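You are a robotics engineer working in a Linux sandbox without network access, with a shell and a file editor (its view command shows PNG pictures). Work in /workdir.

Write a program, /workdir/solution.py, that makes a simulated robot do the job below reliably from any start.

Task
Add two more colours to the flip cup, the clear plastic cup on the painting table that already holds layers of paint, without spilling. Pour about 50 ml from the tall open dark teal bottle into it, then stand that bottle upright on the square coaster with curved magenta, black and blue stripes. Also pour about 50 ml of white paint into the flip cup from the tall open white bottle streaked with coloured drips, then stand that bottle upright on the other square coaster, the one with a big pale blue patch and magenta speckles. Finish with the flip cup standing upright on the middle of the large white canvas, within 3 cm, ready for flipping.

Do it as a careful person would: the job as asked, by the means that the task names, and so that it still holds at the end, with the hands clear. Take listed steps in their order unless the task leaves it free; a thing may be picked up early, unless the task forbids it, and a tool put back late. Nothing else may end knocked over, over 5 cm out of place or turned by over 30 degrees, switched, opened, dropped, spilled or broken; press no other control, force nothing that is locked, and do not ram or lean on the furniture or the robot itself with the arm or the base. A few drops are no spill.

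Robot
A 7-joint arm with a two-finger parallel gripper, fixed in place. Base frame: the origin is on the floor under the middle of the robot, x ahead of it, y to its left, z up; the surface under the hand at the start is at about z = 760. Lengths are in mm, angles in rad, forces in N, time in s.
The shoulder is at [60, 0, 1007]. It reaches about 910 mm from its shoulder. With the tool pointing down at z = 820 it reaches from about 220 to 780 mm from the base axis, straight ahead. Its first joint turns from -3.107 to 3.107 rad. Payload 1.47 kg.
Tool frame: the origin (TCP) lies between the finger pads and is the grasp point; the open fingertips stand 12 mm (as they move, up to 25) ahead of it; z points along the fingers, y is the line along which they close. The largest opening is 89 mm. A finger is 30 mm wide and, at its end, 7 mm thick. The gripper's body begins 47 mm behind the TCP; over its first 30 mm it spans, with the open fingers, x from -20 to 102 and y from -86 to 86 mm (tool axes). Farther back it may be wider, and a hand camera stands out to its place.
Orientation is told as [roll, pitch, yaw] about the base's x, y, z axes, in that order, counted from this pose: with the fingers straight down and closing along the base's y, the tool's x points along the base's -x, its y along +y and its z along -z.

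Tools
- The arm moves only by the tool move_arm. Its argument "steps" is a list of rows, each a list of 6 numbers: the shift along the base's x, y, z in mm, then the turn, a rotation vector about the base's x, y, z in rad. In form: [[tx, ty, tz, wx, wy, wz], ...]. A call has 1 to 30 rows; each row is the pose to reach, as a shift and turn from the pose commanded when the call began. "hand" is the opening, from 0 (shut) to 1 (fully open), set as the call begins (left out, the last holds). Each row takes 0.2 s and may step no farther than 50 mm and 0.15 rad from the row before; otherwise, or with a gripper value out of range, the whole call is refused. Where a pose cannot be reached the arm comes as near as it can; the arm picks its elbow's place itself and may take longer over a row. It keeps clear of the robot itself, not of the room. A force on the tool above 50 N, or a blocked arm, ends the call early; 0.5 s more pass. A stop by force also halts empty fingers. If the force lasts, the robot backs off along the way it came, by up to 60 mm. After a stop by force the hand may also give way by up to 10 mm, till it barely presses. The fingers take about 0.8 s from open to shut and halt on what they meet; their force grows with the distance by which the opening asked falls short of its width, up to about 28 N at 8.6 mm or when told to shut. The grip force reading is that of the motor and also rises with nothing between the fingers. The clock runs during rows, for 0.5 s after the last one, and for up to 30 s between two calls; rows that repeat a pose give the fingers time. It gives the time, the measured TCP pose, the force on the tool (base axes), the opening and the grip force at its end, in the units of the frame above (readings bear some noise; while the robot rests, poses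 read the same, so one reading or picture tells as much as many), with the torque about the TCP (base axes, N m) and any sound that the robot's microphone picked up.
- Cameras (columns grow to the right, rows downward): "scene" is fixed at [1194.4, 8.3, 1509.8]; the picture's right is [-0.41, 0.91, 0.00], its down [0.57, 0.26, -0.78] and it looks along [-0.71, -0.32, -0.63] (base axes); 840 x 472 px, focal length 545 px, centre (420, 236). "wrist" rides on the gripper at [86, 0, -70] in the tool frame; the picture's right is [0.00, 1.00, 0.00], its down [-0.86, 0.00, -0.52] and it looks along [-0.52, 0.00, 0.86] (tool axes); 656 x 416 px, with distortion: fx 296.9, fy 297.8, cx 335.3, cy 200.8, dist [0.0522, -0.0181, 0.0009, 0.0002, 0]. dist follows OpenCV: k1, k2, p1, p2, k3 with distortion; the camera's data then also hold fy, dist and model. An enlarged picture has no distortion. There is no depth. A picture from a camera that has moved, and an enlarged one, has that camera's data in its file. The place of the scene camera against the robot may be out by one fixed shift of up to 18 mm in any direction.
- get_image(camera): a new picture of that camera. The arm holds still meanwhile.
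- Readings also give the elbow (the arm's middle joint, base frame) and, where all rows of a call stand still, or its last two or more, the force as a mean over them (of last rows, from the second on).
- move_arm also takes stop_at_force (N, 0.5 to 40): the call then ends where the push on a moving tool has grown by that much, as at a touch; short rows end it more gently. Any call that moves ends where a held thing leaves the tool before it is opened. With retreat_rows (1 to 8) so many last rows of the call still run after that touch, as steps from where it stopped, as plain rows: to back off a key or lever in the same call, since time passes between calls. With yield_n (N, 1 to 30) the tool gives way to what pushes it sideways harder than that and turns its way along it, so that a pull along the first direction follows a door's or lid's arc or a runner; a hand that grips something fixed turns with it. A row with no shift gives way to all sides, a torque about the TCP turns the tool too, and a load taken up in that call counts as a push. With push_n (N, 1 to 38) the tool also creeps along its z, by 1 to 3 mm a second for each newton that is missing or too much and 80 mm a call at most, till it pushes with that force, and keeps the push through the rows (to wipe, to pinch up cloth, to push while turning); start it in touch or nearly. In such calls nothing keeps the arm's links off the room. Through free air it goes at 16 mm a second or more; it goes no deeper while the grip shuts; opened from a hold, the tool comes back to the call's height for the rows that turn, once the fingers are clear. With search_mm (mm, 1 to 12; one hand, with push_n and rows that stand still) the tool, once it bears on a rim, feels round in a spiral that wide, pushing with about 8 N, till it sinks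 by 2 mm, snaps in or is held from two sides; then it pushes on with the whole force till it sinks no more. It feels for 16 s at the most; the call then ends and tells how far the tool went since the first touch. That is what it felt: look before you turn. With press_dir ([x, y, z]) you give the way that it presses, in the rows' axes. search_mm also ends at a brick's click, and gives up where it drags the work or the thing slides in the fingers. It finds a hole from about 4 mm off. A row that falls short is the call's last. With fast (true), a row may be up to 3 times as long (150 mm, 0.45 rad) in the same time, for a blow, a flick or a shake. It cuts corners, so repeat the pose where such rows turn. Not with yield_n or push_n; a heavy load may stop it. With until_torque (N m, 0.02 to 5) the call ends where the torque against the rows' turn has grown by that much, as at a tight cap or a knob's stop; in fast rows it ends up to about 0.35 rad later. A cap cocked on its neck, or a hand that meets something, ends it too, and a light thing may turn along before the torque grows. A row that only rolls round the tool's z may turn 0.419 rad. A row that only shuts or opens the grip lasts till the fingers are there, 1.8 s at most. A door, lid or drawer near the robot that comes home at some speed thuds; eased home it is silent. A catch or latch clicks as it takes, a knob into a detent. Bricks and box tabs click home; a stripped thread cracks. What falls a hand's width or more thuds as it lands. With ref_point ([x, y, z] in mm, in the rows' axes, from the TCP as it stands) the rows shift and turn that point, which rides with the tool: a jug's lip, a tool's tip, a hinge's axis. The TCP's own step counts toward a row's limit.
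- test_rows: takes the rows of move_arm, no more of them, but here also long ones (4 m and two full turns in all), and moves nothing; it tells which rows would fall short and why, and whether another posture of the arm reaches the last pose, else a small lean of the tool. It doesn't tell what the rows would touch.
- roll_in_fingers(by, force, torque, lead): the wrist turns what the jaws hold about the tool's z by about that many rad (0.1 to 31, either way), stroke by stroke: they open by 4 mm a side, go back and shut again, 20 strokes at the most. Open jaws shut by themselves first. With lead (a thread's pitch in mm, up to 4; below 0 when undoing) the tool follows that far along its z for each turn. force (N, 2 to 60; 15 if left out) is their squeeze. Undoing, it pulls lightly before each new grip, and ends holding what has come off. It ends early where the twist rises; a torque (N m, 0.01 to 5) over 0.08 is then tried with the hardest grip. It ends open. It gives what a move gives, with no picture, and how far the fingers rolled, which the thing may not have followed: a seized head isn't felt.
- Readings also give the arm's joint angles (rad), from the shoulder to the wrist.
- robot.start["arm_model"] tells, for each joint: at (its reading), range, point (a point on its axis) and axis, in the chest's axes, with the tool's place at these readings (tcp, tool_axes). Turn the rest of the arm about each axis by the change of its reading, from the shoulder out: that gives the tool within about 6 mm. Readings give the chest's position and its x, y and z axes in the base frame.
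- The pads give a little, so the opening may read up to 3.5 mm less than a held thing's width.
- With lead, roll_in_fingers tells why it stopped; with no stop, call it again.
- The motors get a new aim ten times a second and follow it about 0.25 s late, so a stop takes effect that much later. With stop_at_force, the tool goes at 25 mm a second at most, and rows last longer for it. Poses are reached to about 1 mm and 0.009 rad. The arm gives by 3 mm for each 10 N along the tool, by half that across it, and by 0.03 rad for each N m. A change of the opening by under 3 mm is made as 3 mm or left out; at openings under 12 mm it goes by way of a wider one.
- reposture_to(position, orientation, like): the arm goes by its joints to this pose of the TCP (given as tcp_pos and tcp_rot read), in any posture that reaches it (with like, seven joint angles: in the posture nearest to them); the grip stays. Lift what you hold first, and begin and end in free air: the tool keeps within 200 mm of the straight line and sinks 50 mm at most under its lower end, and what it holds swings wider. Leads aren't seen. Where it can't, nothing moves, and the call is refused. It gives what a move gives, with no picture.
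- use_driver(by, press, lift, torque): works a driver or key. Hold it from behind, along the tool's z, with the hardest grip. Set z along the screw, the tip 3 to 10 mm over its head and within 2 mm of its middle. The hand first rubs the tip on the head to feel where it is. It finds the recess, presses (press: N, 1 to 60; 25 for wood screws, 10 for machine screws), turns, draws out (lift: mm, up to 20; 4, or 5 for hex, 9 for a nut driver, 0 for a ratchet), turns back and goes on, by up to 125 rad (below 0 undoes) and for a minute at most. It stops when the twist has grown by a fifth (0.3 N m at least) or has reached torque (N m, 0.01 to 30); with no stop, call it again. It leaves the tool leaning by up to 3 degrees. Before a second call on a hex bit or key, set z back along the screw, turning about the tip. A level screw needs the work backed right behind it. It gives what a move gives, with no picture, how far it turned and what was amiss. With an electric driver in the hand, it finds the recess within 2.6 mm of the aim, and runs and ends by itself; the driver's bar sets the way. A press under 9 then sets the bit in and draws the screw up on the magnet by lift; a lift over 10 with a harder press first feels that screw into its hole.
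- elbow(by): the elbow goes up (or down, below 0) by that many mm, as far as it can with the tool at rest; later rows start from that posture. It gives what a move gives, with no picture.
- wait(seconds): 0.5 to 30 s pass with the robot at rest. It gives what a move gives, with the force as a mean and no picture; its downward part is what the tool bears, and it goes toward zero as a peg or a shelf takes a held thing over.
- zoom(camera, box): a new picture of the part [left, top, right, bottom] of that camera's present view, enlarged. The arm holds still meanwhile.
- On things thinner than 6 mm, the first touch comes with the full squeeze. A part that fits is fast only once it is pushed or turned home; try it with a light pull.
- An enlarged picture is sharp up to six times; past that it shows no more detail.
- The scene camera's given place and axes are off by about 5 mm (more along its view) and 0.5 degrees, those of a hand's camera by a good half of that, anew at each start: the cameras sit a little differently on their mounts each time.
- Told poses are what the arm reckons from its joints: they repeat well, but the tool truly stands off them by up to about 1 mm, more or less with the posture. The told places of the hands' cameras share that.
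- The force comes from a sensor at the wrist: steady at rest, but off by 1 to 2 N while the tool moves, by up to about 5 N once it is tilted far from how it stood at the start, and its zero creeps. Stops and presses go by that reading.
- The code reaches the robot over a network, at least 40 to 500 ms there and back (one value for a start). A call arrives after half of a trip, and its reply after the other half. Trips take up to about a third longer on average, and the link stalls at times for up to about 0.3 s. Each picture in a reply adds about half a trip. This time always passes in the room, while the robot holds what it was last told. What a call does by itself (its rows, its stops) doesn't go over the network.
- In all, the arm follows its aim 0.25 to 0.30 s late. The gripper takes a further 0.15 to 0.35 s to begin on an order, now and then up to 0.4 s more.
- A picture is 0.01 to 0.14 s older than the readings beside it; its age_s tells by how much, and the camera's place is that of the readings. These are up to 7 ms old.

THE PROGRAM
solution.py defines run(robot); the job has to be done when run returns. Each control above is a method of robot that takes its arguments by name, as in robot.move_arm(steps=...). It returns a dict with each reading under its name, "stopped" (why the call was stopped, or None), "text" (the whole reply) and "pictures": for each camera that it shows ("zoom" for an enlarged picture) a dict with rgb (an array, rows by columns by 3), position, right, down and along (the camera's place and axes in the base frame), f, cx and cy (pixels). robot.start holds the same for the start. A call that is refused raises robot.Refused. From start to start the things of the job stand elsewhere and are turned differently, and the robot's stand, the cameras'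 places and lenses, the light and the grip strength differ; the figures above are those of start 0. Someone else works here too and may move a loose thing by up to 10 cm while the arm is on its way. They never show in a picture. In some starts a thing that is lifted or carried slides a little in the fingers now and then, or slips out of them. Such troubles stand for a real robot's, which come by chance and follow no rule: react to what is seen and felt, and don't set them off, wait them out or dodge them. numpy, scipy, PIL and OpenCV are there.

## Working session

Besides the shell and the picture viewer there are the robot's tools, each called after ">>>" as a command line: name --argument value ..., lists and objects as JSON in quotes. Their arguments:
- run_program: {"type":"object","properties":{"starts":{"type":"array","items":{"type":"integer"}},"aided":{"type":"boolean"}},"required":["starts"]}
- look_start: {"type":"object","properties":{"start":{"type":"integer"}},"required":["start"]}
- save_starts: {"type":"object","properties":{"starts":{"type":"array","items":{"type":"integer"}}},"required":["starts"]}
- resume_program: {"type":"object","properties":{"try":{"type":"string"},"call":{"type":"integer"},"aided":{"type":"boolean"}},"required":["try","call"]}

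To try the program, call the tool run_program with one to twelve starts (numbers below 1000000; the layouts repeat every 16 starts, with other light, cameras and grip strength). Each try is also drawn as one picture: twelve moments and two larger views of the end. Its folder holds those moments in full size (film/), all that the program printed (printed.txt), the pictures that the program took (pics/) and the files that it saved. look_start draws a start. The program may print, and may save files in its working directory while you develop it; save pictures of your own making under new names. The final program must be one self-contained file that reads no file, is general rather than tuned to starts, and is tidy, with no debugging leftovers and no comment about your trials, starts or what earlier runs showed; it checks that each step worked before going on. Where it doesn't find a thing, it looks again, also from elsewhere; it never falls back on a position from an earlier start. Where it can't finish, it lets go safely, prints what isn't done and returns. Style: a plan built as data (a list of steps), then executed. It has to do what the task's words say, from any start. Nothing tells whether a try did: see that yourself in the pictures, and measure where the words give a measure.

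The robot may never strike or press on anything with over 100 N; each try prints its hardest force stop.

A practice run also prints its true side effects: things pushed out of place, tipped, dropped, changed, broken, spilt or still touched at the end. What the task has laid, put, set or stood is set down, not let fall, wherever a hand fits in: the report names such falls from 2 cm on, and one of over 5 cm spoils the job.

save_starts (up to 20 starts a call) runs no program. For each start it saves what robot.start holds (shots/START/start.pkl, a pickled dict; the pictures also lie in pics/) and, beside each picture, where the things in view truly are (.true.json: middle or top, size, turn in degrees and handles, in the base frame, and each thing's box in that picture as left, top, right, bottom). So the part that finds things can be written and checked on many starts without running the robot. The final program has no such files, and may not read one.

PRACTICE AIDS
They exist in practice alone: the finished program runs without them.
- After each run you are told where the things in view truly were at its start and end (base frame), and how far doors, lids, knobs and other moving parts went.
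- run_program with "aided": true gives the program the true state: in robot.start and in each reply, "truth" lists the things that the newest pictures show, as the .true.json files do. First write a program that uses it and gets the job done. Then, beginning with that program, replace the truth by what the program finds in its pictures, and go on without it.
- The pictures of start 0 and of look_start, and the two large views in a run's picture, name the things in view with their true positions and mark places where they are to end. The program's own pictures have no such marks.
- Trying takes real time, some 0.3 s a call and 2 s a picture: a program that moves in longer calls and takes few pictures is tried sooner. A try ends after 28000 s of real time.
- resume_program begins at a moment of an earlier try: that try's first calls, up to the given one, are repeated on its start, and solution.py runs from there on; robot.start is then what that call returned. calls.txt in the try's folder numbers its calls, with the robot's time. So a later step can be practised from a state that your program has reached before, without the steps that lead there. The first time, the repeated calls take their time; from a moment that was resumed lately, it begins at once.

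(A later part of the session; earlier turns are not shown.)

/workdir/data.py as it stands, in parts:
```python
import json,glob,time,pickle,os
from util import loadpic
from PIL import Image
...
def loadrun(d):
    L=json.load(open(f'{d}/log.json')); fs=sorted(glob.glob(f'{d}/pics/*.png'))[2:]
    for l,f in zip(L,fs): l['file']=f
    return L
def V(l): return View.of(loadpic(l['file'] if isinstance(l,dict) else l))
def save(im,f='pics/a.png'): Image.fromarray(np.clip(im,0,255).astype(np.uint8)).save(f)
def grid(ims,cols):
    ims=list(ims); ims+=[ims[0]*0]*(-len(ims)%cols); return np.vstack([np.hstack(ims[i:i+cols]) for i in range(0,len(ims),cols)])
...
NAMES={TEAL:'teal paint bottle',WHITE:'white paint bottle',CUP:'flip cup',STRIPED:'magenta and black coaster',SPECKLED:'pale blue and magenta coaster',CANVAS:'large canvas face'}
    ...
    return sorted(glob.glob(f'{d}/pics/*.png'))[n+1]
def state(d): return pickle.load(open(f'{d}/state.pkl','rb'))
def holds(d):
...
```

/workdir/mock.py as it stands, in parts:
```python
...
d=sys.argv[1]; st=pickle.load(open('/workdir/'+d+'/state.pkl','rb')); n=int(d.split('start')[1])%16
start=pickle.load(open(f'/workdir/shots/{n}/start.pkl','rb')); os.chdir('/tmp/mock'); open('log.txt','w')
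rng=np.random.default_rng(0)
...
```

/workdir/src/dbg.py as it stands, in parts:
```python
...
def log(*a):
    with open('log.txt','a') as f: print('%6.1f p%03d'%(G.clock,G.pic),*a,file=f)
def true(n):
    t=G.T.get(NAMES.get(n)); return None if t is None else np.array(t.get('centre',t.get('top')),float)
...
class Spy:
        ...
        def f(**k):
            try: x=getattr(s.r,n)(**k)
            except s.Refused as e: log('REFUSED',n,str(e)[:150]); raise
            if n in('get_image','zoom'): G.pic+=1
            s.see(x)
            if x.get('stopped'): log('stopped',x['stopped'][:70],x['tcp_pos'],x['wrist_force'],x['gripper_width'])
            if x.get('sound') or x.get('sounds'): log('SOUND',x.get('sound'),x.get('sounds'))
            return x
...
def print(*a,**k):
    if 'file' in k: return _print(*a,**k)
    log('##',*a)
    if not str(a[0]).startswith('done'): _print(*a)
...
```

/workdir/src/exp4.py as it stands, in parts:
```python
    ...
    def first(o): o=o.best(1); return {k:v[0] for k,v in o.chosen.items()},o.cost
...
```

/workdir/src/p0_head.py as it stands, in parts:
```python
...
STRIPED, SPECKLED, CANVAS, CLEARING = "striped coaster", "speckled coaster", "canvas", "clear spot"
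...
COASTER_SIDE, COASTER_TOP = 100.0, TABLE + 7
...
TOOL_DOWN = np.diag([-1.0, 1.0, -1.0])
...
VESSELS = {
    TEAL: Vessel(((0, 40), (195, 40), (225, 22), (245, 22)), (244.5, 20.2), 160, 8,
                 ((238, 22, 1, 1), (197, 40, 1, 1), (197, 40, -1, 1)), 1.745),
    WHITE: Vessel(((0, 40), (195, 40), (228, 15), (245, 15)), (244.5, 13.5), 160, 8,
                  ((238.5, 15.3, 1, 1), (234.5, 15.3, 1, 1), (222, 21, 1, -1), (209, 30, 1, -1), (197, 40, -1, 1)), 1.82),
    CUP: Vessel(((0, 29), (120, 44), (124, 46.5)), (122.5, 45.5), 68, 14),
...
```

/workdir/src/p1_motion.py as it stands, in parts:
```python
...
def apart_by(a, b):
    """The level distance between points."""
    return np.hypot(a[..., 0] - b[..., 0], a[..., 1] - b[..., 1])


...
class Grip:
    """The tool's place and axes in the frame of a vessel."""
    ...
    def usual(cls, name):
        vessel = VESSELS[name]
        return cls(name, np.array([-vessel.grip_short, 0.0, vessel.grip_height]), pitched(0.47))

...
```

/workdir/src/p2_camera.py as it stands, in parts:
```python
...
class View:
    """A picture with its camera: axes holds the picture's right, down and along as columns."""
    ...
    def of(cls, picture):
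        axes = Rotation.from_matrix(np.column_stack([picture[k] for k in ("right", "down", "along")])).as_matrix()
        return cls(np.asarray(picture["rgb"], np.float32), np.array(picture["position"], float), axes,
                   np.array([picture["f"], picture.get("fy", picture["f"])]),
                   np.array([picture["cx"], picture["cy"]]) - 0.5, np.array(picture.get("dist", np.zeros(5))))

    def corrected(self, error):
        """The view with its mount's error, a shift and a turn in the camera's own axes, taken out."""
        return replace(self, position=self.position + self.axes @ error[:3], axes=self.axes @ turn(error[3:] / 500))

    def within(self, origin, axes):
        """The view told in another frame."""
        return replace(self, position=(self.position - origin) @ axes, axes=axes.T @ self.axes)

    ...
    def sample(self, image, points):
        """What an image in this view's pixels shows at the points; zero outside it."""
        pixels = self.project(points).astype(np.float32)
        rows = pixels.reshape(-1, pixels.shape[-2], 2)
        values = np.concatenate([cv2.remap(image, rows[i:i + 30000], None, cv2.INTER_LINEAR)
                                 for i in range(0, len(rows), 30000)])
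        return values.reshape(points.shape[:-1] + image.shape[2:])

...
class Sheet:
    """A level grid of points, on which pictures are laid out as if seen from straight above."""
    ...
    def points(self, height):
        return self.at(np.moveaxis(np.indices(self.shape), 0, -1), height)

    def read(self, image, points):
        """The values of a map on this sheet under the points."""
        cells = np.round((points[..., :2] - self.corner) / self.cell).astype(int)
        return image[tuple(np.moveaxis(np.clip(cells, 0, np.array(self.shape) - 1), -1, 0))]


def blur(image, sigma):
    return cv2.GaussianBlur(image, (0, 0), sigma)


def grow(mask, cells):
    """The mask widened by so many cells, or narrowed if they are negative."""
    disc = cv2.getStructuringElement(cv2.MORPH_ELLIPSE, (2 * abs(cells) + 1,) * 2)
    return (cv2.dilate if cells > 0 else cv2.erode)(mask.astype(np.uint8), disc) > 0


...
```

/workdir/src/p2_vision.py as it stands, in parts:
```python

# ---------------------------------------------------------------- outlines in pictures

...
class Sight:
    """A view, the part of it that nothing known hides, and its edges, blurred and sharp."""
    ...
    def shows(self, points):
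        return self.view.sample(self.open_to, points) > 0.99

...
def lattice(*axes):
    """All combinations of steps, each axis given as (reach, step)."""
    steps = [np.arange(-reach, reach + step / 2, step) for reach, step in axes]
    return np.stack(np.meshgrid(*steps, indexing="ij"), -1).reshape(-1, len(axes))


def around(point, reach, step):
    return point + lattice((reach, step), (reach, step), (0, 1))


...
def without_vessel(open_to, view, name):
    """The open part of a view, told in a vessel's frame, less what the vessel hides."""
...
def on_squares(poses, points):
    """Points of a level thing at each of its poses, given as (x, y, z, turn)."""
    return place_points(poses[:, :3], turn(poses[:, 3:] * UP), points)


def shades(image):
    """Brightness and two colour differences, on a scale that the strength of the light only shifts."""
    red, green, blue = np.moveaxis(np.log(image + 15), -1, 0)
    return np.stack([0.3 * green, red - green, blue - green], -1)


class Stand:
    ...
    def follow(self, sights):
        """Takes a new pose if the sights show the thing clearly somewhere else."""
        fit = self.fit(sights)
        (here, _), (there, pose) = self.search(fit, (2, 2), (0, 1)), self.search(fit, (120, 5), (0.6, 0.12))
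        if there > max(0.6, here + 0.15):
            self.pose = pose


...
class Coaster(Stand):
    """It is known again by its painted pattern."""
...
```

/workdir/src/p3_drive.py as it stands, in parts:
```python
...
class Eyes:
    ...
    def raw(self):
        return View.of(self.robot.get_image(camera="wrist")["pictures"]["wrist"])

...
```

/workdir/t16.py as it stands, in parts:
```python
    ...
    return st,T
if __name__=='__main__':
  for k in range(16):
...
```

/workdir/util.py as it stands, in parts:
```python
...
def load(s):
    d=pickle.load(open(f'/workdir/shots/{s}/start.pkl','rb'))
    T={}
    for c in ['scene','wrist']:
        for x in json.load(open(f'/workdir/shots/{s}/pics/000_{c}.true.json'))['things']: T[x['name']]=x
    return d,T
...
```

```bash
cd /workdir && cat runs/013_start52/log.txt | cut -c1-150 | head -150
```

```text
  75.8 p024 survey 12 missing [] errors [ 2.18 -0.39  2.09 -0.63  0.62 -0.47] [ -9.13  -7.96 -10.88  -1.24   3.79   2.78] 13s
  75.8 p024 teal b err [0.1 0.2] white  err [-1.3 -0.7] flip c err [-0.6 -0.5] speckl err [-0.1  0. ] stripe err [-1.4 -1.7] canvas err [-6.1  1.3]
  75.8 p024 ## done: survey
  75.8 p024 make room ['pick flip cup', 'stand flip cup -> clear spot'] [-88.   74.8]
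  75.8 p024 ## done: make room
  75.8 p025 find teal  scene 0.28 shift [ 94.  103.2] err [ 94.1 103.5]
  75.8 p026 find white scene 0.18 shift [1.5 1.2] err [0.2 0.6]
  75.8 p027 find flip  scene 0.66 shift [-0.2  0.2] err [-0.9 -0.3]
  75.8 p027 plan ['pick', 'stand'] flip  cost 6.8 e1500 3s 
 122.5 p028 find flip  wrist 0.55 shift [0.8 1.2] err [0.1 0.7]
 126.9 p029 find flip  wrist 0.62 shift [-0.2 -0.2] err [-0.1  0.5]
 131.1 p030 find flip  wrist 0.72 shift [0.  0.2] err [-0.1  0.7]
 135.6 p031 find flip  wrist 0.75 shift [-0.2  0. ] err [-0.4  0.7]
 139.8 p032 find flip  wrist 0.73 shift [0. 0.] err [-0.4  0.7]
 155.7 p032 closed 73.5 13.0 [-2.6, 1.2, 3.5]
 160.6 p033 picked weight 2.27
 160.6 p033 ## done: pick flip cup
 160.6 p034 hold [-1.2   0.01] w 72.8
 160.6 p035 find teal  scene 0.52 shift [-1.2  0. ] err [-1.2  0.2]
 160.6 p036 find white scene 0.47 shift [1.5 1.5] err [0.2 0.8]
 160.6 p037 follow clear  [ 56. 695. 760.]  0s 0.00 [-6.   -6.   -0.08] 0.00 [-124.   -124.     -0.68]
 160.6 p037 plan ['stand'] flip  cost 1.7 e1500 2s 
 169.6 p038 hold [-1.8   0.01] w 72.8
 169.6 p039 follow clear  [ 56. 695. 760.]  0s 0.00 [-6.   -6.   -0.08] 0.00 [-124.   -124.     -0.68]
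 173.1 p040 hold [-0.6  0. ] w 72.8
 173.1 p041 follow clear  [ 56. 695. 760.]  0s 0.00 [-6.   -6.   -0.08] 0.00 [-124.   -124.     -0.68]
 179.9 p041 stopped stopped in row 12: the force on the tool changed by as much as was ask [53.8, 682.0, 830.6] [-2.0, 3.1, 0.5] 72.8
 181.6 p041 stopped stopped in row 4: the force on the tool changed by as much as was aske [53.5, 681.6, 830.6] [-2.1, 2.7, 1.7] 73.2
 181.6 p041 lowered [ 56.61 695.62 762.07   1.34   0.    -0.01]
 184.3 p041 TRUTH MOVED flip cup [58.0, 698.0, 824.0] [62.0, 698.0, 824.0] 3
 190.4 p043 find flip  wrist 0.57 shift [6.5 2.5] err [1.1 0.1]
 190.4 p044 follow clear  [ 56. 695. 760.]  0s 0.00 [-6.   -6.   -0.08] 0.00 [-124.   -124.     -0.68]
 190.4 p044 ## done: stand flip cup -> clear spot
 197.5 p045 find teal  scene 0.59 shift [-1.2  0. ] err [-1.2  0.2]
 197.5 p046 find white scene 0.48 shift [1.5 1.2] err [0.2 0.6]
 197.5 p047 find flip  scene 0.49 shift [ 0.2 -1.8] err [ 1.4 -1.6]
 197.5 p047 plan ['pick', 'pour', 'stand'] teal  cost 12.8 e4000 19s [  2.58  -1.63 275.   110.  ]
 230.3 p048 find teal  wrist 0.69 shift [-0.8  0.5] err [-0.7  0.7]
 233.5 p049 find teal  wrist 0.72 shift [ 0.2 -0.8] err [-0.4 -0. ]
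 236.7 p050 find teal  wrist 0.66 shift [-0.2  0.2] err [-0.7  0.2]
 239.6 p051 find teal  wrist 0.65 shift [0.2 0. ] err [-0.4  0.2]
 248.4 p051 closed 78.1 28.1 [0.7, 2.8, 0.3]
 253.2 p052 picked weight 4.40
 253.2 p052 ## done: pick teal bottle
 253.2 p053 hold [-0.  0.] w 78.1
 253.2 p054 find white scene 0.48 shift [1.2 1.5] err [-0.1  0.8]
 253.2 p055 find flip  scene 0.46 shift [ 0.2 -2. ] err [ 1.4 -1.9]
 253.2 p055 plan ['pour', 'stand'] teal  cost 10.0 e1500 5s [  2.62  -1.54 275.    45.  ]
 274.9 p056 hold [-0.  0.] w 78.1
 274.9 p057 LEVEL teal  213.6 score 0.73 cup [ 60.61 696.87 760.  ]
 282.8 p058 hold [-0.  0.] w 78.1
 282.8 p059 find flip  scene 0.07 shift [-3.   2.8] err [-4.4  1.6]
 328.0 p059 DOSE teal  wanted 50.0 felt 32.6 tilt 1.560 rate 2.3 weight 4.40
 335.7 p060 hold [-0.    0.01] w 77.5
 335.7 p061 LEVEL teal  234.4 score 0.65 cup [ 61.56 696.72 760.  ]
 344.3 p062 hold [-0.    0.01] w 77.5
 344.3 p063 find flip  scene 0.11 shift [-0.2  2. ] err [-0.7  1.7]
 361.6 p063 DOSE teal  wanted 29.2 felt 29.2 tilt 1.575 rate 2.7 weight 4.40
 369.3 p064 hold [-0.    0.01] w 77.5
 369.3 p065 LEVEL teal  265.0 score 0.71 cup [ 62.16 696.67 760.  ]
 378.3 p065 ## done: pour 50 ml from teal bottle -> flip cup
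 378.3 p066 hold [-0.    0.01] w 77.5
 378.3 p067 find white scene 0.50 shift [1.2 1.5] err [-0.1  0.8]
 378.3 p068 find flip  scene 0.54 shift [ 2.2 -1.5] err [ 2.4 -1.8]
 378.3 p069 follow stripe [116. 461. 767.] err [-1.4 -1.7] 2s 0.91 [-1.  0.  0.] 0.91 [-1.  0.  0.]
 378.3 p069 plan ['stand'] teal  cost 2.3 e1500 2s 
 391.4 p070 hold [-0.6   0.01] w 77.5
 391.4 p071 follow stripe [116. 461. 767.] err [-1.4 -1.7] 3s 0.64 [-1.   -1.    0.02] 0.64 [-1.   -1.    0.02]
 397.5 p072 hold [-0.    0.01] w 77.5
 397.5 p073 follow stripe [116. 461. 767.] err [-1.4 -1.7] 3s 0.53 [-1.   -1.    0.02] 0.53 [-1.   -1.    0.02]
 407.0 p073 stopped stopped in row 12: the force on the tool changed by as much as was ask [123.1, 462.8, 927.9] [2.5, 0.3, -4.5] 77.5
 408.6 p073 stopped stopped in row 3: the force on the tool changed by as much as was aske [123.0, 463.0, 928.0] [2.7, 0.3, -4.8] 77.5
 408.6 p073 lowered [115.42 460.87 767.99  -2.89   0.     0.  ]
 416.6 p075 find teal  wrist 0.70 shift [0.8 1.2] err [0.2 0.1]
 416.6 p076 follow stripe [116. 461. 767.] err [-1.4 -1.7] 4s 0.16 [-1.   -2.    0.02] 0.36 [ 44.  122.    0.2]
 416.6 p076 ## done: stand teal bottle -> striped coaster
 425.2 p077 find teal  scene 0.23 shift [  0.8 125.7] err [  0.9 125.9]
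 425.2 p078 find white scene 0.42 shift [-1.  0.] err [-2.3 -0.7]
 425.2 p079 find flip  scene 0.03 shift [ 2.8 -3.5] err [ 2.9 -3.8]
 425.2 p079 plan ['pick', 'pour', 'stand'] white cost 9.4 e1500 5s [  2.54  -1.52 275.   110.  ]
 439.6 p080 find white wrist 0.53 shift [0.  2.8] err [-1.3  2.1]
 442.9 p081 find white wrist 0.51 shift [ 1. -1.] err [-0.3  1.1]
 446.0 p082 find white wrist 0.54 shift [-1.2 -0.8] err [-1.6  0.3]
 448.9 p083 find white wrist 0.50 shift [0.5 0. ] err [-1.1  0.3]
 457.6 p083 closed 77.5 27.5 [0.2, 2.7, 0.4]
 462.4 p084 picked weight 3.89
 462.4 p084 ## done: pick white bottle
 462.4 p085 hold [-0.  0.] w 77.5
 462.4 p086 find teal  scene 0.55 shift [-1.  0.] err [-0.8  0.1]
 462.4 p087 find flip  scene 0.54 shift [ 2.5 -1.5] err [ 2.7 -1.8]
 462.4 p087 plan ['pour', 'stand'] white cost 8.7 e1500 5s [  2.61  -1.51 275.   110.  ]
 484.7 p088 hold [-0.6  0. ] w 77.1
 484.7 p089 LEVEL white 270.5 score 0.74 cup [ 61.91 696.62 760.  ]
 502.7 p090 hold [0.6  0.01] w 77.1
 502.7 p091 find flip  scene 0.11 shift [0.2 1.8] err [0.2 1.4]
 559.8 p091 DOSE white wanted 50.0 felt 79.0 tilt 1.705 rate 13.0 weight 3.89
 568.0 p092 hold [-1.2  0. ] w 77.1
 568.0 p093 LEVEL white 327.8 score 0.50 cup [ 62.56 696.72 760.  ]
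 576.3 p093 ## done: pour 50 ml from white bottle -> flip cup
 576.3 p094 hold [-1.2  0. ] w 77.1
 576.3 p095 find teal  scene 0.53 shift [-1.  -0.5] err [-0.8 -0.4]
 576.3 p096 find flip  scene 0.50 shift [ 1.7 -1.2] err [ 2.3 -1.5]
 576.3 p097 follow speckl [311. 689. 767.] err [-0.1  0. ] 2s 0.99 [0.   0.   0.02] 0.99 [0.   0.   0.02]
 576.3 p097 plan ['stand'] white cost 1.8 e1500 2s 
 589.1 p098 hold [-0.6  0. ] w 77.1
 589.1 p099 follow speckl [311. 689. 767.] err [-0.1  0. ] 2s 0.37 [ 0.   -4.    0.06] 0.38 [13.   -8.   -0.56]
 594.7 p100 hold [0.6  0.01] w 77.1
 594.7 p101 follow speckl [311. 689. 767.] err [-0.1  0. ] 2s 0.21 [-2.   -5.    0.08] 0.30 [-71.   -25.    -0.46]
 603.7 p101 stopped stopped in row 13: the force on the tool changed by as much as was ask [316.9, 684.1, 927.2] [-0.1, 3.2, -1.6] 77.1
 605.3 p101 stopped stopped in row 3: the force on the tool changed by as much as was aske [316.7, 684.0, 927.2] [0.1, 3.1, -1.6] 77.1
 605.3 p101 lowered [311.35 689.11 767.77   2.38   0.     0.  ]
 613.5 p103 find white wrist 0.47 shift [ 1.5 -0.8] err [-1.1  0.4]
 613.5 p104 follow speckl [311. 689. 767.] err [-0.1  0. ] 4s 0.43 [ 2.   -2.   -0.08] 0.58 [-119.     -3.      0.32]
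 613.5 p104 ## done: stand white bottle -> speckled coaster
 622.1 p105 find teal  scene 0.36 shift [-0.8 -0.2] err [-0.6 -0.1]
 622.1 p106 find white scene 0.03 shift [-6.2  6.8] err [-7.4  7.1]
 622.1 p107 find flip  scene 0.08 shift [ 1.2 -1.5] err [ 1.8 -1.8]
 622.1 p107 plan ['pick', 'stand'] flip  cost 6.4 e1500 1s 
 637.4 p108 find flip  wrist 0.58 shift [4. 2.] err [4.6 1.7]
 641.6 p109 find flip  wrist 0.65 shift [-0.8 -0.5] err [3.8 1.2]
 645.7 p110 find flip  wrist 0.65 shift [-0.2  0.2] err [3.6 1.5]
 649.8 p111 find flip  wrist 0.56 shift [-1.2 -0.5] err [2.3 1. ]
 653.8 p112 find flip  wrist 0.63 shift [-0.5 -0.2] err [1.8 0.7]
 669.9 p112 closed 73.5 11.8 [-2.6, 0.7, 3.2]
 674.7 p113 picked weight 4.45
 674.7 p113 ## done: pick flip cup
 674.7 p114 hold [-0.6  0. ] w 73.2
 674.7 p115 find teal  scene 0.59 shift [-1.  0.] err [-0.8  0.1]
 674.7 p116 find white scene 0.52 shift [ 0.5 -0.5] err [-0.6 -0.1]
 674.7 p117 follow canvas [644. 501. 840.] err [-6.1  1.3] 1s 0.78 [ 6.   -5.    0.02] 0.81 [ 8.   -4.    0.02]
 674.7 p117 plan ['stand'] flip  cost 4.9 e1500 1s 
 690.1 p118 hold [ 1.2  -0.01] w 73.5
 690.1 p119 follow canvas [644. 501. 840.] err [-6.1  1.3] 2s 0.46 [ 6. -2.  0.] 0.47 [ 8. -4.  0.]
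 696.1 p120 hold [ 0.6  -0.01] w 73.5
 696.1 p121 follow canvas [644. 501. 840.] err [-6.1  1.3] 2s 0.63 [ 6. -2.  0.] 0.64 [ 7. -3.  0.]
 704.6 p121 stopped stopped in row 13: the force on the tool changed by as much as was ask [629.9, 502.8, 907.7] [-1.2, -1.1, -3.7] 73.5
 706.2 p121 stopped stopped in row 3: the force on the tool changed by as much as was aske [630.0, 502.9, 907.6] [-1.5, -1.1, -3.4] 73.5
 706.2 p121 lowered [643.66 501.43 840.15  -0.1   -0.     0.  ]
 714.7 p123 find flip  wrist 0.64 shift [-0.8  2. ] err [-1.1  0.4]
 714.7 p124 follow canvas [644. 501. 840.] err [-6.1  1.3] 2s 0.66 [ 5.   -5.    0.02] 0.66 [ 5.   -5.    0.02]
 714.7 p124 ## done: stand flip cup -> canvas
 731.9 p126 find teal  wrist 0.81 shift [ 0.  -0.8] err [ 0.2 -0.6]
 731.9 p127 follow stripe [116. 461. 767.] err [-1.4 -1.7] 3s 0.14 [-1.   -2.    0.02] 0.33 [104.    27.    -0.14]
 731.9 p127 ## done: inspect teal bottle -> striped coaster
 743.3 p129 find white wrist 0.54 shift [-0.2  0.5] err [-1.4  0.9]
 743.3 p130 follow speckl [250. 736. 767.] err [-61.1  47. ] 3s 0.51 [ 1.    3.   -0.08] 0.66 [-61.    47.    -0.58]
 743.3 p130 ## failed: inspect white bottle -> speckled coaster: the white bottle stands 78 mm off the middle of the speckled coaster
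 743.3 p130 let go
 825.6 p154 find teal  wrist 0.77 shift [-0.5  0.8] err [-0.3  0.1]
 825.6 p154 find white wrist 0.50 shift [ 1.8 -1. ] err [ 0.4 -0.1]
```

```bash
cd /workdir && ls shots/0 shots/0/pics 2>/dev/null; python - <<'E'
import json
t=json.load(open(sorted(__import__('glob').glob('/workdir/shots/0/pics/*scene*.true.json'))[0]))
print(type(t), (t if isinstance(t,list) else t.keys()) and str(t)[:900])
E
ls runs/013_start52/pics | sed -n 1,12p; ls runs/013_start52/pics | sed -n 130,150p; cat util.py | head -30
```

```text
shots/0:
pics
start.pkl

shots/0/pics:
000_scene.json
000_scene.png
000_scene.true.json
000_wrist.json
000_wrist.png
000_wrist.true.json
<class 'dict'> {'time_s': 0.0, 'things': [{'name': 'teal paint bottle', 'centre': [264.0, -143.0, 882.0], 'size': [80.0, 80.0, 245.0], 'yaw': 3.0, 'tilt': 0, 'foot_top_z': [760.0, 1005.0], 'box': [512, 140, 564, 255]}, {'name': 'flip cup', 'centre': [513.0, -279.0, 822.0], 'size': [92.0, 89.0, 124.0], 'yaw': -119.0, 'tilt': 0, 'foot_top_z': [760.0, 884.0], 'box': [403, 236, 456, 312]}, {'name': 'magenta and black coaster', 'centre': [502.0, -83.0, 763.0], 'size': [100.0, 100.0, 7.0], 'yaw': -144.0, 'tilt': 0, 'foot_top_z': [760.0, 767.0], 'box': [495, 302, 566, 353]}, {'name': 'white paint bottle', 'centre': [279.0, -281.0, 882.0], 'size': [80.0, 80.0, 245.0], 'yaw': 90.0, 'tilt': 0, 'foot_top_z': [760.0, 1005.0], 'box': [451, 131, 493, 242]}, {'name': 'pale blue and magenta coaster', 'centre': [795.0, -289.0, 763.0], 'size': [100.0, 100.0, 7.0], 'yaw': -163.0, 'tilt': 0, 'foot_top_z': [760.0, 767.0], 
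000_scene.json
000_scene.png
000_wrist.json
000_wrist.png
002_wrist.json
002_wrist.png
005_wrist.json
005_wrist.png
007_wrist.json
007_wrist.png
010_wrist.json
010_wrist.png
194_zoom.png
206_wrist.json
206_wrist.png
207_zoom.json
207_zoom.png
210_wrist.json
210_wrist.png
211_zoom.json
211_zoom.png
212_zoom.json
212_zoom.png
213_zoom.json
213_zoom.png
215_wrist.json
215_wrist.png
216_zoom.json
216_zoom.png
219_wrist.json
219_wrist.png
220_zoom.json
220_zoom.png
import json,pickle,numpy as np,cv2
from PIL import Image
def load(s):
    d=pickle.load(open(f'/workdir/shots/{s}/start.pkl','rb'))
    T={}
    for c in ['scene','wrist']:
        for x in json.load(open(f'/workdir/shots/{s}/pics/000_{c}.true.json'))['things']: T[x['name']]=x
    return d,T
def loadpic(p):
    j=json.load(open(p.replace('.png','.json')))
    j={k:(np.array(v) if isinstance(v,list) else v) for k,v in j.items()}
    j['rgb']=np.array(Image.open(p).convert('RGB'))
    return j
def ray(c,u,v):
    return c['along']+c['right']*(u-c['cx'])/c['f']+c['down']*(v-c['cy'])/c.get('fy',c['f'])
def hit(c,u,v,z):
    r=ray(c,u,v); return c['position']+r*(z-c['position'][2])/r[2]
def proj(c,P):
    d=np.asarray(P,float)-c['position']; z=d@c['along']; x=d@c['right']/z; y=d@c['down']/z
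    if 'dist' in c:
        k1,k2,p1,p2,k3=c['dist']; r2=x*x+y*y; k=1+k1*r2+k2*r2*r2+k3*r2**3
        x,y=x*k+2*p1*x*y+p2*(r2+2*x*x),y*k+p1*(r2+2*y*y)+2*p2*x*y
    return np.stack([c['cx']+c['f']*x,c['cy']+c.get('fy',c['f'])*y],-1)
```

```bash
cd /workdir && cat > t21.py <<'E'
exec(open('data.py').read())
import re
def events(d):
    """follow events for coasters: (goal, phase, sights raw, places, held, true pose)"""
    n=int(d.split('start')[1])%16; st=state(d); e,op=st[:2]
    T={x['name']:x for x in json.load(open(f'shots/{n}/pics/000_scene.true.json'))['things']}
    T.update({x['name']:x for x in json.load(open(f'shots/{n}/pics/000_wrist.true.json'))['things']})
    places={k:(np.append(T[NAMES[k]]['centre'][:2],760.) if NAMES[k] in T else st[4][k]) for k in VESSELS}
    start=pickle.load(open(f'shots/{n}/start.pkl','rb')); tool=(np.array(start['tcp_pos']),Rotation.from_euler('xyz',start['tcp_rot']).as_matrix()@TOOL_DOWN)
    mount=View.of(start['pictures']['wrist']).within(*tool)
    held=None; first={}; out=[]; files=sorted(glob.glob(f'{d}/pics/*.png'))
    for l in open(f'{d}/log.txt'):
        m=re.match(r'\s*([\d.]+) p(\d+) (.*)',l)
        if not m: continue
        k=int(m[2]); r=m[3]
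        if r.startswith('## done: pick'): held=r[14:].strip()
        if r.startswith('lowered') and held: places[held]=np.array(r[r.index('[')+1:r.index(']')].split(),float)[:3]; held=None
        if r.startswith('let go'): held=None
        if r.startswith('follow s'):
            g=STRIPED if 'stripe' in r else SPECKLED
            p=np.array(r[r.index('[')+1:r.index(']')].split(),float)
            first.setdefault(g,p)
            w=[j for j in range(k-1,0,-1) if 'wrist' in files[j+1]]
            ws=w[:1] if held else w[:2]
            out.append(dict(d=d,k=k,goal=g,held=held,places=dict(places),wrist=[files[j+1] for j in ws],scene=files[k+1],true=first[g],mount=mount))
    return out,st
def sights_of(ev,st,mask=True):
    e,op=st[:2]; raw=V(ev['wrist'][0]); m=ev['mount']; axes=raw.axes@m.axes.T; pos=raw.position-axes@m.position
    vs=[(V(f).corrected(e['wrist']),op) for f in ev['wrist']]; z=V(ev['scene']).corrected(e['scene']); vs.append((z,np.ones(z.image.shape[:2],np.float32)))
    out=[]
    for v,o in vs:
        if ev['held']:
            g=Grip.usual(ev['held']); fr=axes@g.axes.T; o=without_vessel(o,v.within(pos-fr@g.offset,fr),g.name)
        if mask:
            for n,p in ev['places'].items():
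                if n!=ev['held'] and ((p-v.position)@v.axes[:,2]>60): o=without_vessel(o,v.within(p,np.eye(3)),n)
        out.append(Sight(v,o))
    return out
if __name__=='__main__':
    rows=[]
    for d in sorted(glob.glob('runs/013*'))+sorted(glob.glob('runs/012*')):
        if not os.path.exists(d+'/state.pkl'): continue
        evs,st=events(d); seen={}
        for ev in evs:
            key=(ev['goal'],bool(ev['held'])); seen[key]=seen.get(key,0)+1
            if seen[key]>3: continue
            S=sights_of(ev,st); sheet=Sheet.around(ev['true'],220,2.0); pts=sheet.points(COASTER_TOP)
            layers=[(s.view.sample(s.view.image,pts).astype(np.uint8),s.shows(pts)) for s in S]
            rows.append(dict(d=d,k=ev['k'],goal=ev['goal'],held=ev['held'],true=ev['true'],layers=layers,stand=st[5][ev['goal']]))
        print(d,len(evs),seen.values())
    pickle.dump(rows,open('/tmp/follow.pkl','wb'))
E
python t21.py && python - <<'E'
exec(open('/workdir/data.py').read().replace("from util","import sys; sys.path.insert(0,'/workdir')\nfrom util"))
rows=pickle.load(open('/tmp/follow.pkl','rb')); print(len(rows))
ims=[]
for r in rows:
    if r['d'][-2:] in('48','52') :
        for im,sh in r['layers'][:1]+r['layers'][-1:]:
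            a=np.ascontiguousarray(im*(0.35+0.65*sh[...,None])).astype(np.uint8); cv2.putText(a,f"{r['d'][-2:]} p{r['k']}",(3,14),0,.5,(255,0,0)); ims.append(a[::1,::1])
save(cv2.resize(grid(ims,8),None,fx=.75,fy=.75,interpolation=cv2.INTER_AREA),'/workdir/pics/f1.png')
E
```

```text
runs/013_start48 20 dict_values([3, 1, 12, 4])
runs/013_start49 10 dict_values([3, 2, 3, 2])
runs/013_start50 4 dict_values([3, 1])
runs/013_start51 20 dict_values([6, 2, 9, 3])
runs/013_start52 17 dict_values([3, 2, 8, 4])
runs/013_start53 12 dict_values([6, 2, 3, 1])
runs/013_start54 12 dict_values([3, 1, 6, 2])
runs/013_start55 10 dict_values([3, 2, 3, 2])
runs/012_start32 3 dict_values([3])
runs/012_start35 3 dict_values([3])
80
```

View /workdir/pics/f1.png

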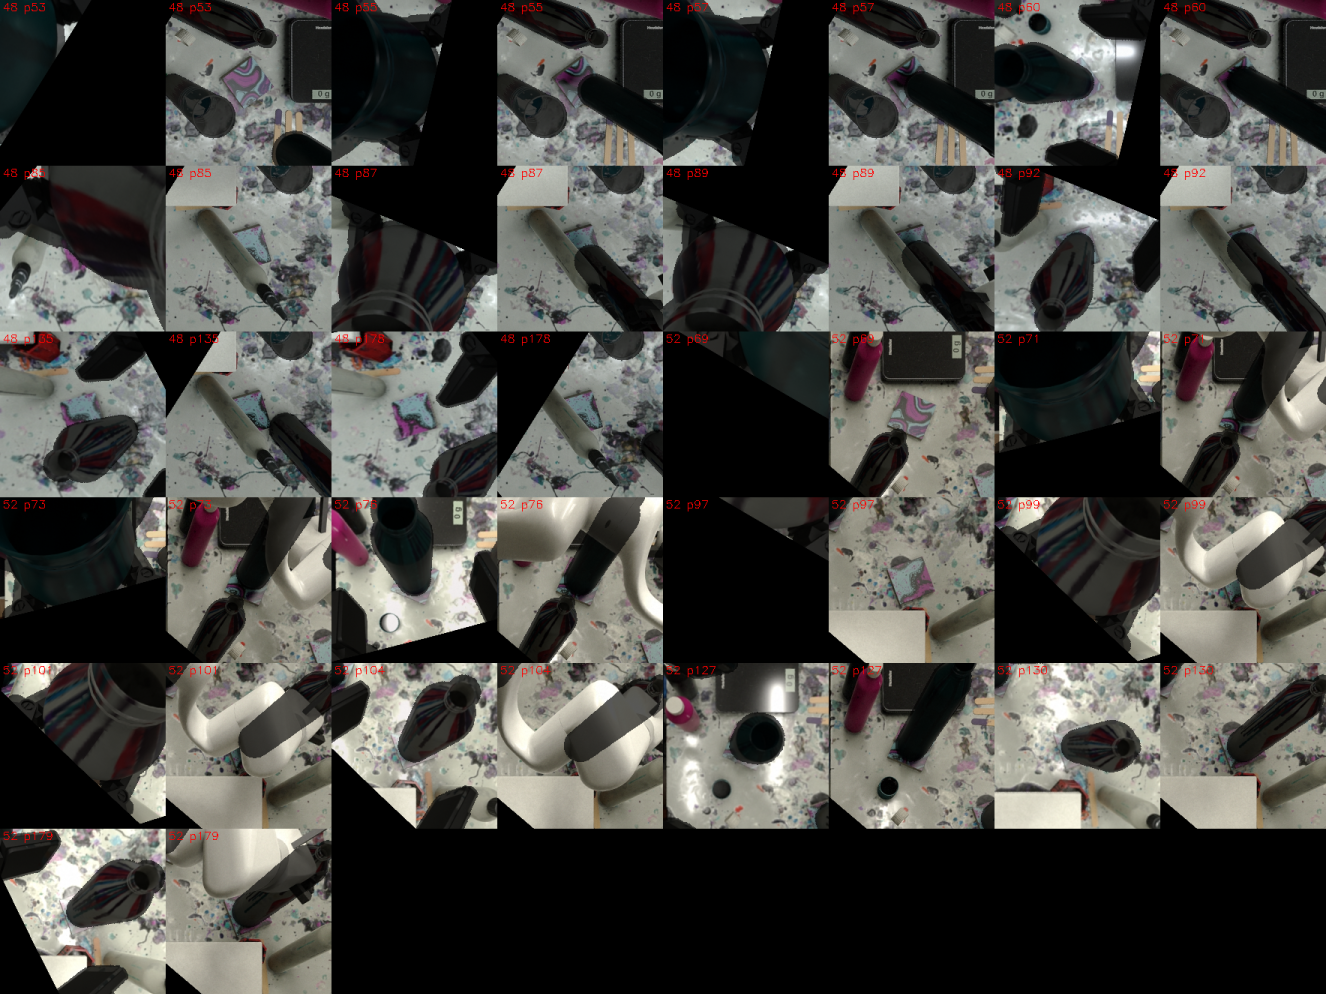

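```bash
cd /workdir && cat > t22.py <<'E'
exec(open('data.py').read())
rows=pickle.load(open('/tmp/follow.pkl','rb'))
SP=Coaster.SPOTS
def variants(image,shown,sheet,poses,pattern):
    points=on_squares(poses,SP); w=sheet.read(shown,points)[...,None]; count=w.sum(1,keepdims=True)+1e-3
    raw=sheet.read(image,points)
    x,y=((v-(v*w).sum(1,keepdims=True)/count)*w for v in (raw,pattern))
    xy,xx,yy=(x*y).sum((1,2)),(x*x).sum((1,2)),(y*y).sum((1,2)); part=np.minimum(1,2*count.ravel()/len(SP))**.5
    A=xy/np.sqrt(xx*yy+1e-3); B=2*xy/(xx+yy+1e-3)
    xyc,xxc,yyc=(x*y)[...,1:].sum((1,2)),(x*x)[...,1:].sum((1,2)),(y*y)[...,1:].sum((1,2))
    C=xyc/np.sqrt(xxc*yyc+1e-3); D=2*xyc/(xxc+yyc+1e-3)
    # per channel min
    ch=(x*y).sum(1)/np.sqrt((x*x).sum(1)*(y*y).sum(1)+1e-5)
    return np.stack([A,B,C,D,ch.mean(1),ch.min(1)],-1)*part[:,None]
out=[]
for r in rows:
    pose=np.append(r['true'],0); 
    sheet=Sheet.around(r['true'],220,2.0); L=[(shades(blur(im.astype(np.float32),1.2)),grow(sh,-2)) for im,sh in r['layers']]
    st=r['stand']
    if apart_by(st['pose'],pose)>3: 
        spin=(3.14,0.06)
    pose[3]=st['pose'][3]
    if apart_by(st['pose'],pose)>3: pose[3]=np.nan
    r['L']=L; r['pose']=pose; r['sheet']=sheet
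good={(r['d'],r['goal']):r['pose'][3] for r in rows if np.isfinite(r['pose'][3])}
for r in rows:
    key=(r['d'],r['goal']); f=lambda P:np.max([variants(*l,r['sheet'],P,r['stand']['pattern']) for l in r['L']],0)
    if key not in good:
        P=np.append(r['true'],0)+lattice((0,1),(0,1),(0,1),(3.14,.02)); good[key]=P[f(P)[:,0].argmax(),3]
    pose=np.append(r['true'],good[key])
    here=f(pose+lattice((4,1),(4,1),(0,1),(.08,.02))).max(0)
    P=pose+lattice((120,5),(120,5),(0,1),(.6,.12)); P=P[apart_by(P,pose)>20]
    S=np.concatenate([f(p) for p in np.array_split(P,27)]); far=[]
    for j in range(S.shape[1]): far.append(f(P[S[:,j].argmax()]+lattice((4,1),(4,1),(0,1),(.08,.02)))[:,j].max())
    out.append((r['d'][-2:],r['k'],r['goal'][:4],bool(r['held']),here,np.array(far))); print(*out[-1],flush=True)
print('max false',np.max([o[5] for o in out],0)); pickle.dump(out,open('/tmp/t22.pkl','wb'))
E
time python t22.py
```

```text
48 53 stri True [0.95 0.94 0.96 0.95 0.92 0.84] [0.59 0.58 0.61 0.6  0.54 0.52]
48 55 stri True [0.91 0.71 0.93 0.75 0.88 0.8 ] [0.74 0.59 0.77 0.64 0.73 0.66]
48 57 stri True [0.87 0.65 0.91 0.71 0.85 0.73] [0.71 0.52 0.74 0.56 0.69 0.65]
48 60 stri False [0.58 0.49 0.59 0.51 0.56 0.53] [0.59 0.55 0.66 0.56 0.69 0.66]
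48 85 spec True [0.49 0.49 0.49 0.49 0.49 0.49] [0.51 0.43 0.62 0.43 0.64 0.57]
48 87 spec True [0.25 0.21 0.21 0.18 0.25 0.  ] [0.48 0.33 0.56 0.39 0.58 0.5 ]
48 89 spec True [0.21 0.19 0.24 0.23 0.07 0.  ] [0.48 0.33 0.57 0.39 0.59 0.53]
48 92 spec False [0.42 0.4  0.47 0.43 0.41 0.34] [0.49 0.36 0.65 0.38 0.62 0.56]
48 135 spec False [0.98 0.98 0.99 0.98 0.98 0.98] [0.78 0.77 0.79 0.79 0.76 0.66]
48 178 spec False [0.99 0.98 0.99 0.98 0.99 0.99] [0.75 0.75 0.76 0.76 0.74 0.72]
49 65 stri True [0.94 0.84 0.96 0.85 0.87 0.71] [0.48 0.45 0.62 0.53 0.45 0.41]
49 67 stri True [0.57 0.28 0.66 0.35 0.5  0.24] [0.5  0.34 0.53 0.4  0.52 0.47]
49 69 stri True [0.51 0.25 0.6  0.33 0.47 0.26] [0.51 0.37 0.56 0.46 0.55 0.5 ]
49 72 stri False [0.38 0.39 0.52 0.52 0.35 0.21] [0.46 0.45 0.56 0.49 0.52 0.48]
49 97 spec True [0.97 0.87 0.98 0.87 0.97 0.96] [0.71 0.59 0.71 0.59 0.68 0.61]
49 99 spec True [0.71 0.68 0.75 0.73 0.67 0.59] [0.46 0.35 0.49 0.38 0.48 0.41]
49 101 spec True [0.68 0.64 0.73 0.69 0.64 0.55] [0.45 0.35 0.5  0.36 0.48 0.41]
49 104 spec False [0.54 0.47 0.55 0.49 0.52 0.49] [0.51 0.31 0.54 0.35 0.6  0.56]
49 127 stri False [0.36 0.34 0.46 0.46 0.35 0.22] [0.56 0.56 0.63 0.63 0.59 0.5 ]
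49 130 spec False [0.52 0.49 0.54 0.51 0.49 0.47] [0.62 0.57 0.65 0.57 0.6  0.57]
50 49 stri True [0.93 0.66 0.94 0.66 0.91 0.86] [0.58 0.41 0.62 0.43 0.54 0.47]
50 51 stri True [0.88 0.52 0.89 0.54 0.87 0.83] [0.71 0.42 0.74 0.49 0.65 0.54]
50 53 stri True [0.77 0.46 0.78 0.49 0.76 0.71] [0.66 0.41 0.69 0.45 0.63 0.57]
50 56 stri False [0.54 0.47 0.56 0.48 0.51 0.46] [0.5  0.47 0.56 0.53 0.46 0.41]
51 53 stri True [0.93 0.74 0.94 0.75 0.89 0.79] [0.56 0.45 0.58 0.46 0.48 0.46]
51 55 stri True [0.48 0.3  0.46 0.29 0.58 0.43] [0.52 0.38 0.56 0.44 0.48 0.47]
51 57 stri True [0.41 0.26 0.38 0.24 0.51 0.36] [0.51 0.37 0.54 0.42 0.48 0.42]
51 60 stri False [0.4  0.39 0.52 0.52 0.43 0.31] [0.5  0.47 0.55 0.48 0.58 0.55]
51 103 stri False [0.6  0.42 0.61 0.49 0.58 0.56] [0.58 0.49 0.62 0.51 0.58 0.58]
51 160 spec True [0.98 0.86 0.98 0.86 0.98 0.97] [0.73 0.69 0.73 0.71 0.73 0.65]
51 162 spec True [0.98 0.88 0.98 0.88 0.98 0.98] [0.74 0.7  0.75 0.71 0.71 0.66]
51 164 spec True [0.82 0.75 0.83 0.76 0.8  0.76] [0.74 0.67 0.79 0.74 0.64 0.41]
51 167 spec False [0.64 0.62 0.64 0.62 0.62 0.59] [0.57 0.51 0.57 0.52 0.52 0.51]
51 210 spec False [0.54 0.51 0.54 0.52 0.52 0.51] [0.55 0.52 0.57 0.57 0.53 0.52]
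51 253 spec False [0.58 0.57 0.59 0.58 0.57 0.55] [0.57 0.53 0.59 0.52 0.52 0.5 ]
52 69 stri True [0.91 0.79 0.93 0.8  0.85 0.74] [0.47 0.4  0.49 0.42 0.4  0.35]
52 71 stri True [0.63 0.39 0.69 0.47 0.56 0.43] [0.44 0.31 0.53 0.45 0.46 0.37]
52 73 stri True [0.52 0.31 0.59 0.4  0.47 0.35] [0.44 0.33 0.5  0.41 0.48 0.39]
52 76 stri False [0.47 0.44 0.48 0.43 0.48 0.47] [0.41 0.4  0.42 0.4  0.46 0.42]
52 97 spec True [0.99 0.95 0.99 0.95 0.98 0.98] [0.71 0.67 0.72 0.67 0.66 0.6 ]
52 99 spec True [0.38 0.37 0.46 0.44 0.32 0.23] [0.39 0.36 0.41 0.38 0.35 0.27]
52 101 spec True [0.22 0.21 0.34 0.28 0.18 0.07] [0.31 0.25 0.48 0.3  0.39 0.3 ]
52 104 spec False [0.32 0.31 0.42 0.33 0.34 0.32] [0.49 0.39 0.52 0.5  0.51 0.47]
52 127 stri False [0.45 0.45 0.46 0.46 0.42 0.38] [0.42 0.38 0.5  0.43 0.45 0.39]
52 130 spec False [0.52 0.52 0.55 0.55 0.5  0.44] [0.57 0.57 0.57 0.56 0.52 0.4 ]
52 179 spec False [0.54 0.54 0.57 0.57 0.52 0.46] [0.51 0.49 0.54 0.52 0.47 0.44]
53 120 stri True [0.95 0.51 0.95 0.51 0.92 0.87] [0.61 0.33 0.64 0.34 0.49 0.46]
53 122 stri True [0.92 0.43 0.94 0.44 0.9  0.84] [0.55 0.36 0.58 0.42 0.58 0.49]
53 124 stri True [0.87 0.39 0.88 0.4  0.83 0.75] [0.55 0.38 0.58 0.44 0.61 0.51]
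53 127 stri False [0.56 0.37 0.57 0.42 0.55 0.52] [0.77 0.59 0.82 0.67 0.74 0.66]
53 170 stri False [0.55 0.34 0.56 0.44 0.53 0.48] [0.57 0.45 0.63 0.52 0.64 0.57]
53 198 spec True [0.95 0.82 0.96 0.82 0.93 0.89] [0.68 0.55 0.72 0.57 0.52 0.46]
53 200 spec True [0.69 0.56 0.73 0.61 0.65 0.59] [0.71 0.58 0.71 0.59 0.72 0.68]
53 202 spec True [0.59 0.46 0.63 0.51 0.57 0.52] [0.68 0.56 0.69 0.58 0.68 0.66]
53 205 spec False [0.5  0.5  0.55 0.54 0.49 0.43] [0.53 0.51 0.65 0.52 0.64 0.6 ]
54 49 stri True [0.89 0.74 0.9  0.75 0.83 0.7 ] [0.69 0.57 0.71 0.59 0.63 0.54]
54 51 stri True [0.89 0.76 0.91 0.77 0.82 0.66] [0.69 0.58 0.71 0.6  0.61 0.47]
54 53 stri True [0.4  0.28 0.62 0.54 0.4  0.13] [0.53 0.53 0.59 0.59 0.52 0.48]
54 56 stri False [0.41 0.39 0.48 0.44 0.38 0.25] [0.53 0.53 0.58 0.58 0.54 0.49]
54 81 spec True [0.96 0.83 0.96 0.83 0.95 0.93] [0.65 0.6  0.7  0.62 0.64 0.58]
54 83 spec True [0.93 0.77 0.95 0.79 0.9  0.85] [0.65 0.6  0.71 0.65 0.61 0.52]
54 85 spec True [0.89 0.74 0.95 0.82 0.82 0.59] [0.63 0.6  0.71 0.65 0.62 0.52]
54 88 spec False [0.53 0.5  0.56 0.54 0.53 0.48] [0.64 0.6  0.71 0.64 0.62 0.54]
54 131 spec False [0.52 0.5  0.55 0.54 0.51 0.47] [0.69 0.63 0.75 0.67 0.67 0.64]
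55 53 stri True [0.93 0.57 0.93 0.57 0.91 0.86] [0.47 0.4  0.48 0.43 0.41 0.32]
55 55 stri True [0.47 0.2  0.47 0.2  0.52 0.42] [0.43 0.29 0.49 0.42 0.39 0.32]
55 57 stri True [0.33 0.15 0.33 0.15 0.39 0.29] [0.45 0.29 0.48 0.42 0.42 0.35]
55 60 stri False [0.43 0.44 0.45 0.45 0.43 0.39] [0.41 0.41 0.55 0.5  0.46 0.41]
55 85 spec True [0.91 0.91 0.92 0.92 0.87 0.84] [0.65 0.64 0.68 0.67 0.59 0.5 ]
55 87 spec True [0.81 0.66 0.83 0.68 0.75 0.63] [0.76 0.61 0.74 0.63 0.73 0.68]
55 89 spec True [0.73 0.59 0.75 0.61 0.66 0.52] [0.7  0.56 0.72 0.58 0.69 0.67]
55 92 spec False [0.53 0.48 0.55 0.5  0.49 0.41] [0.68 0.6  0.68 0.69 0.73 0.66]
55 115 stri False [0.51 0.49 0.54 0.52 0.49 0.44] [0.46 0.46 0.64 0.63 0.49 0.48]
55 118 spec False [0.57 0.52 0.58 0.52 0.55 0.49] [0.67 0.68 0.73 0.71 0.74 0.68]
32 47 stri True [0.95 0.84 0.96 0.84 0.92 0.88] [0.56 0.51 0.56 0.52 0.53 0.48]
32 49 stri True [0.05 0.02 0.04 0.01 0.06 0.02] [0.35 0.34 0.45 0.38 0.56 0.51]
32 51 stri True [0.24 0.22 0.37 0.35 0.32 0.17] [0.33 0.32 0.45 0.41 0.45 0.38]
35 47 stri True [0.97 0.77 0.97 0.77 0.96 0.95] [0.73 0.59 0.75 0.59 0.7  0.63]
35 49 stri True [0.84 0.56 0.86 0.59 0.82 0.75] [0.71 0.51 0.74 0.54 0.67 0.55]
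35 51 stri True [0.65 0.42 0.7  0.48 0.62 0.5 ] [0.55 0.4  0.62 0.5  0.55 0.47]
max false [0.78 0.77 0.82 0.79 0.76 0.72]
real	6m22.140s
user	5m30.962s
sys	0m51.294s
```

```bash
cd /workdir && tail -12 runs/013_start50/log.txt | cut -c1-200; tail -5 runs/013_start50/calls.txt | cut -c1-300; grep -n -B6 -A3 "REFUSED" runs/013_start53/log.txt | cut -c1-260; grep -h "LEVEL\|DOSE" runs/013_start53/log.txt runs/013_start51/log.txt | cut -c1-140
```

```text
 307.0 p051 follow stripe [ 84. 529. 767.] err [-2.4 -0.7] 3s 0.85 [1.   3.   0.06] 0.85 [1.   3.   0.06]
 312.1 p052 hold [-1.8  -0.03] w 78.9
 312.1 p053 follow stripe [ 84. 529. 767.] err [-2.4 -0.7] 3s 0.76 [-2.    2.   -0.02] 0.76 [-2.    2.   -0.02]
 320.2 p053 stopped stopped in row 12: the force on the tool changed by as much as was ask [91.4, 529.2, 928.8] [0.1, 0.1, -2.6] 78.9
 321.5 p053 stopped stopped in row 3: the force on the tool changed by as much as was aske [91.5, 528.7, 928.8] [0.1, 0.3, -2.9] 78.9
 321.5 p053 lowered [ 83.44 529.77 767.     3.1   -0.    -0.  ]
 328.6 p055 find teal  wrist 0.71 shift [-1.5 -1.5] err [-0.1 -1.7]
 328.6 p056 follow stripe [ 84. 529. 767.] err [-2.4 -0.7] 4s 0.33 [ 6.   -2.    0.08] 0.42 [28. 91.  0.]
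 328.6 p056 ## done: stand teal bottle -> striped coaster
 328.6 p056 ## failed: pick white bottle: no clear way was found
 328.6 p056 ## could not let go and get clear: no clear way was found
 328.6 p056 ## not done: survey; make room; pick white bottle; pour 50 ml from white bottle -> flip cup; stand white bottle -> speckled coaster; pick flip cup; stand flip cup -> canvas; inspect teal b
157 326.1 s move_arm
158 326.2 s get_image
159 328.6 s move_arm
160 328.7 s get_image
161 329.9 s zoom
34- 250.6 p068 follow clear  [ 10. 675. 760.]  0s 0.00 [-6.   -6.   -0.08] 0.00 [-124.   -124.     -0.68]
35- 250.6 p068 ## done: stand flip cup -> clear spot
36- 255.8 p069 find teal  scene 0.47 shift [-0.8 -1.5] err [-1.  -1.7]
37- 255.8 p070 find white scene 0.47 shift [ 0.8 -1.8] err [ 0.2 -2.5]
38- 255.8 p071 find flip  scene 0.70 shift [ 0.5 -0.8] err [ 2.9 -1.2]
39- 255.8 p071 plan ['pick', 'pour', 'stand'] teal  cost 24.4 e10000 37s [ -3.58  -1.54 275.   110.  ]
40: 288.9 p071 REFUSED reposture_to it found no way there; nothing moved
41- 288.9 p071 ## failed: pick teal bottle: the arm found no way: it found no way there; nothing moved
42- 291.1 p071 let go
43- 355.3 p095 find teal  wrist 0.64 shift [-0.2  0.2] err [-0.5  0. ]
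 475.3 p108 LEVEL teal  218.3 score 0.66 cup [ 11.   675.72 760.  ]
 525.7 p110 DOSE teal  wanted 50.0 felt 37.6 tilt 1.583 rate 3.8 weight 4.23
 532.8 p112 LEVEL teal  255.4 score 0.70 cup [ 11.9  675.47 760.  ]
 550.3 p114 DOSE teal  wanted 12.9 felt 12.9 tilt 1.590 rate 3.8 weight 4.23
 557.4 p116 LEVEL teal  265.4 score 0.41 cup [ 11.9  675.47 760.  ]
 816.8 p184 LEVEL white nan score 0.03 cup [ 13.4  675.22 760.  ]
 894.8 p186 DOSE white wanted 50.0 felt 32.5 tilt 1.627 rate 3.7 weight 6.87
 902.1 p189 LEVEL white nan score 0.09 cup [ 13.4  674.72 760.  ]
 923.9 p191 DOSE white wanted 17.5 felt 17.5 tilt 1.636 rate 3.4 weight 6.87
 931.2 p194 LEVEL white nan score 0.04 cup [ 13.15 674.72 760.  ]
 142.0 p037 LEVEL teal  220.0 score 0.73 cup [235.86 541.58 760.  ]
 210.7 p039 DOSE teal  wanted 50.0 felt 35.4 tilt 1.598 rate 4.8 weight 5.40
 217.8 p041 LEVEL teal  255.4 score 0.72 cup [235.41 541.08 760.  ]
 234.8 p043 DOSE teal  wanted 14.7 felt 14.7 tilt 1.606 rate 4.8 weight 5.40
 242.0 p045 LEVEL teal  252.2 score 0.52 cup [236.06 542.08 760.  ]
 259.1 p047 DOSE teal  wanted 17.8 felt 17.8 tilt 1.614 rate 4.8 weight 5.40
 266.5 p049 LEVEL teal  267.7 score 0.69 cup [235.01 541.43 760.  ]
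 655.3 p151 LEVEL white 262.2 score 0.57 cup [236.41 541.08 760.  ]
 720.6 p153 DOSE white wanted 50.0 felt 51.0 tilt 1.646 rate 10.8 weight 6.44
 727.9 p156 LEVEL white nan score 0.13 cup [234.91 542.33 760.  ]
```

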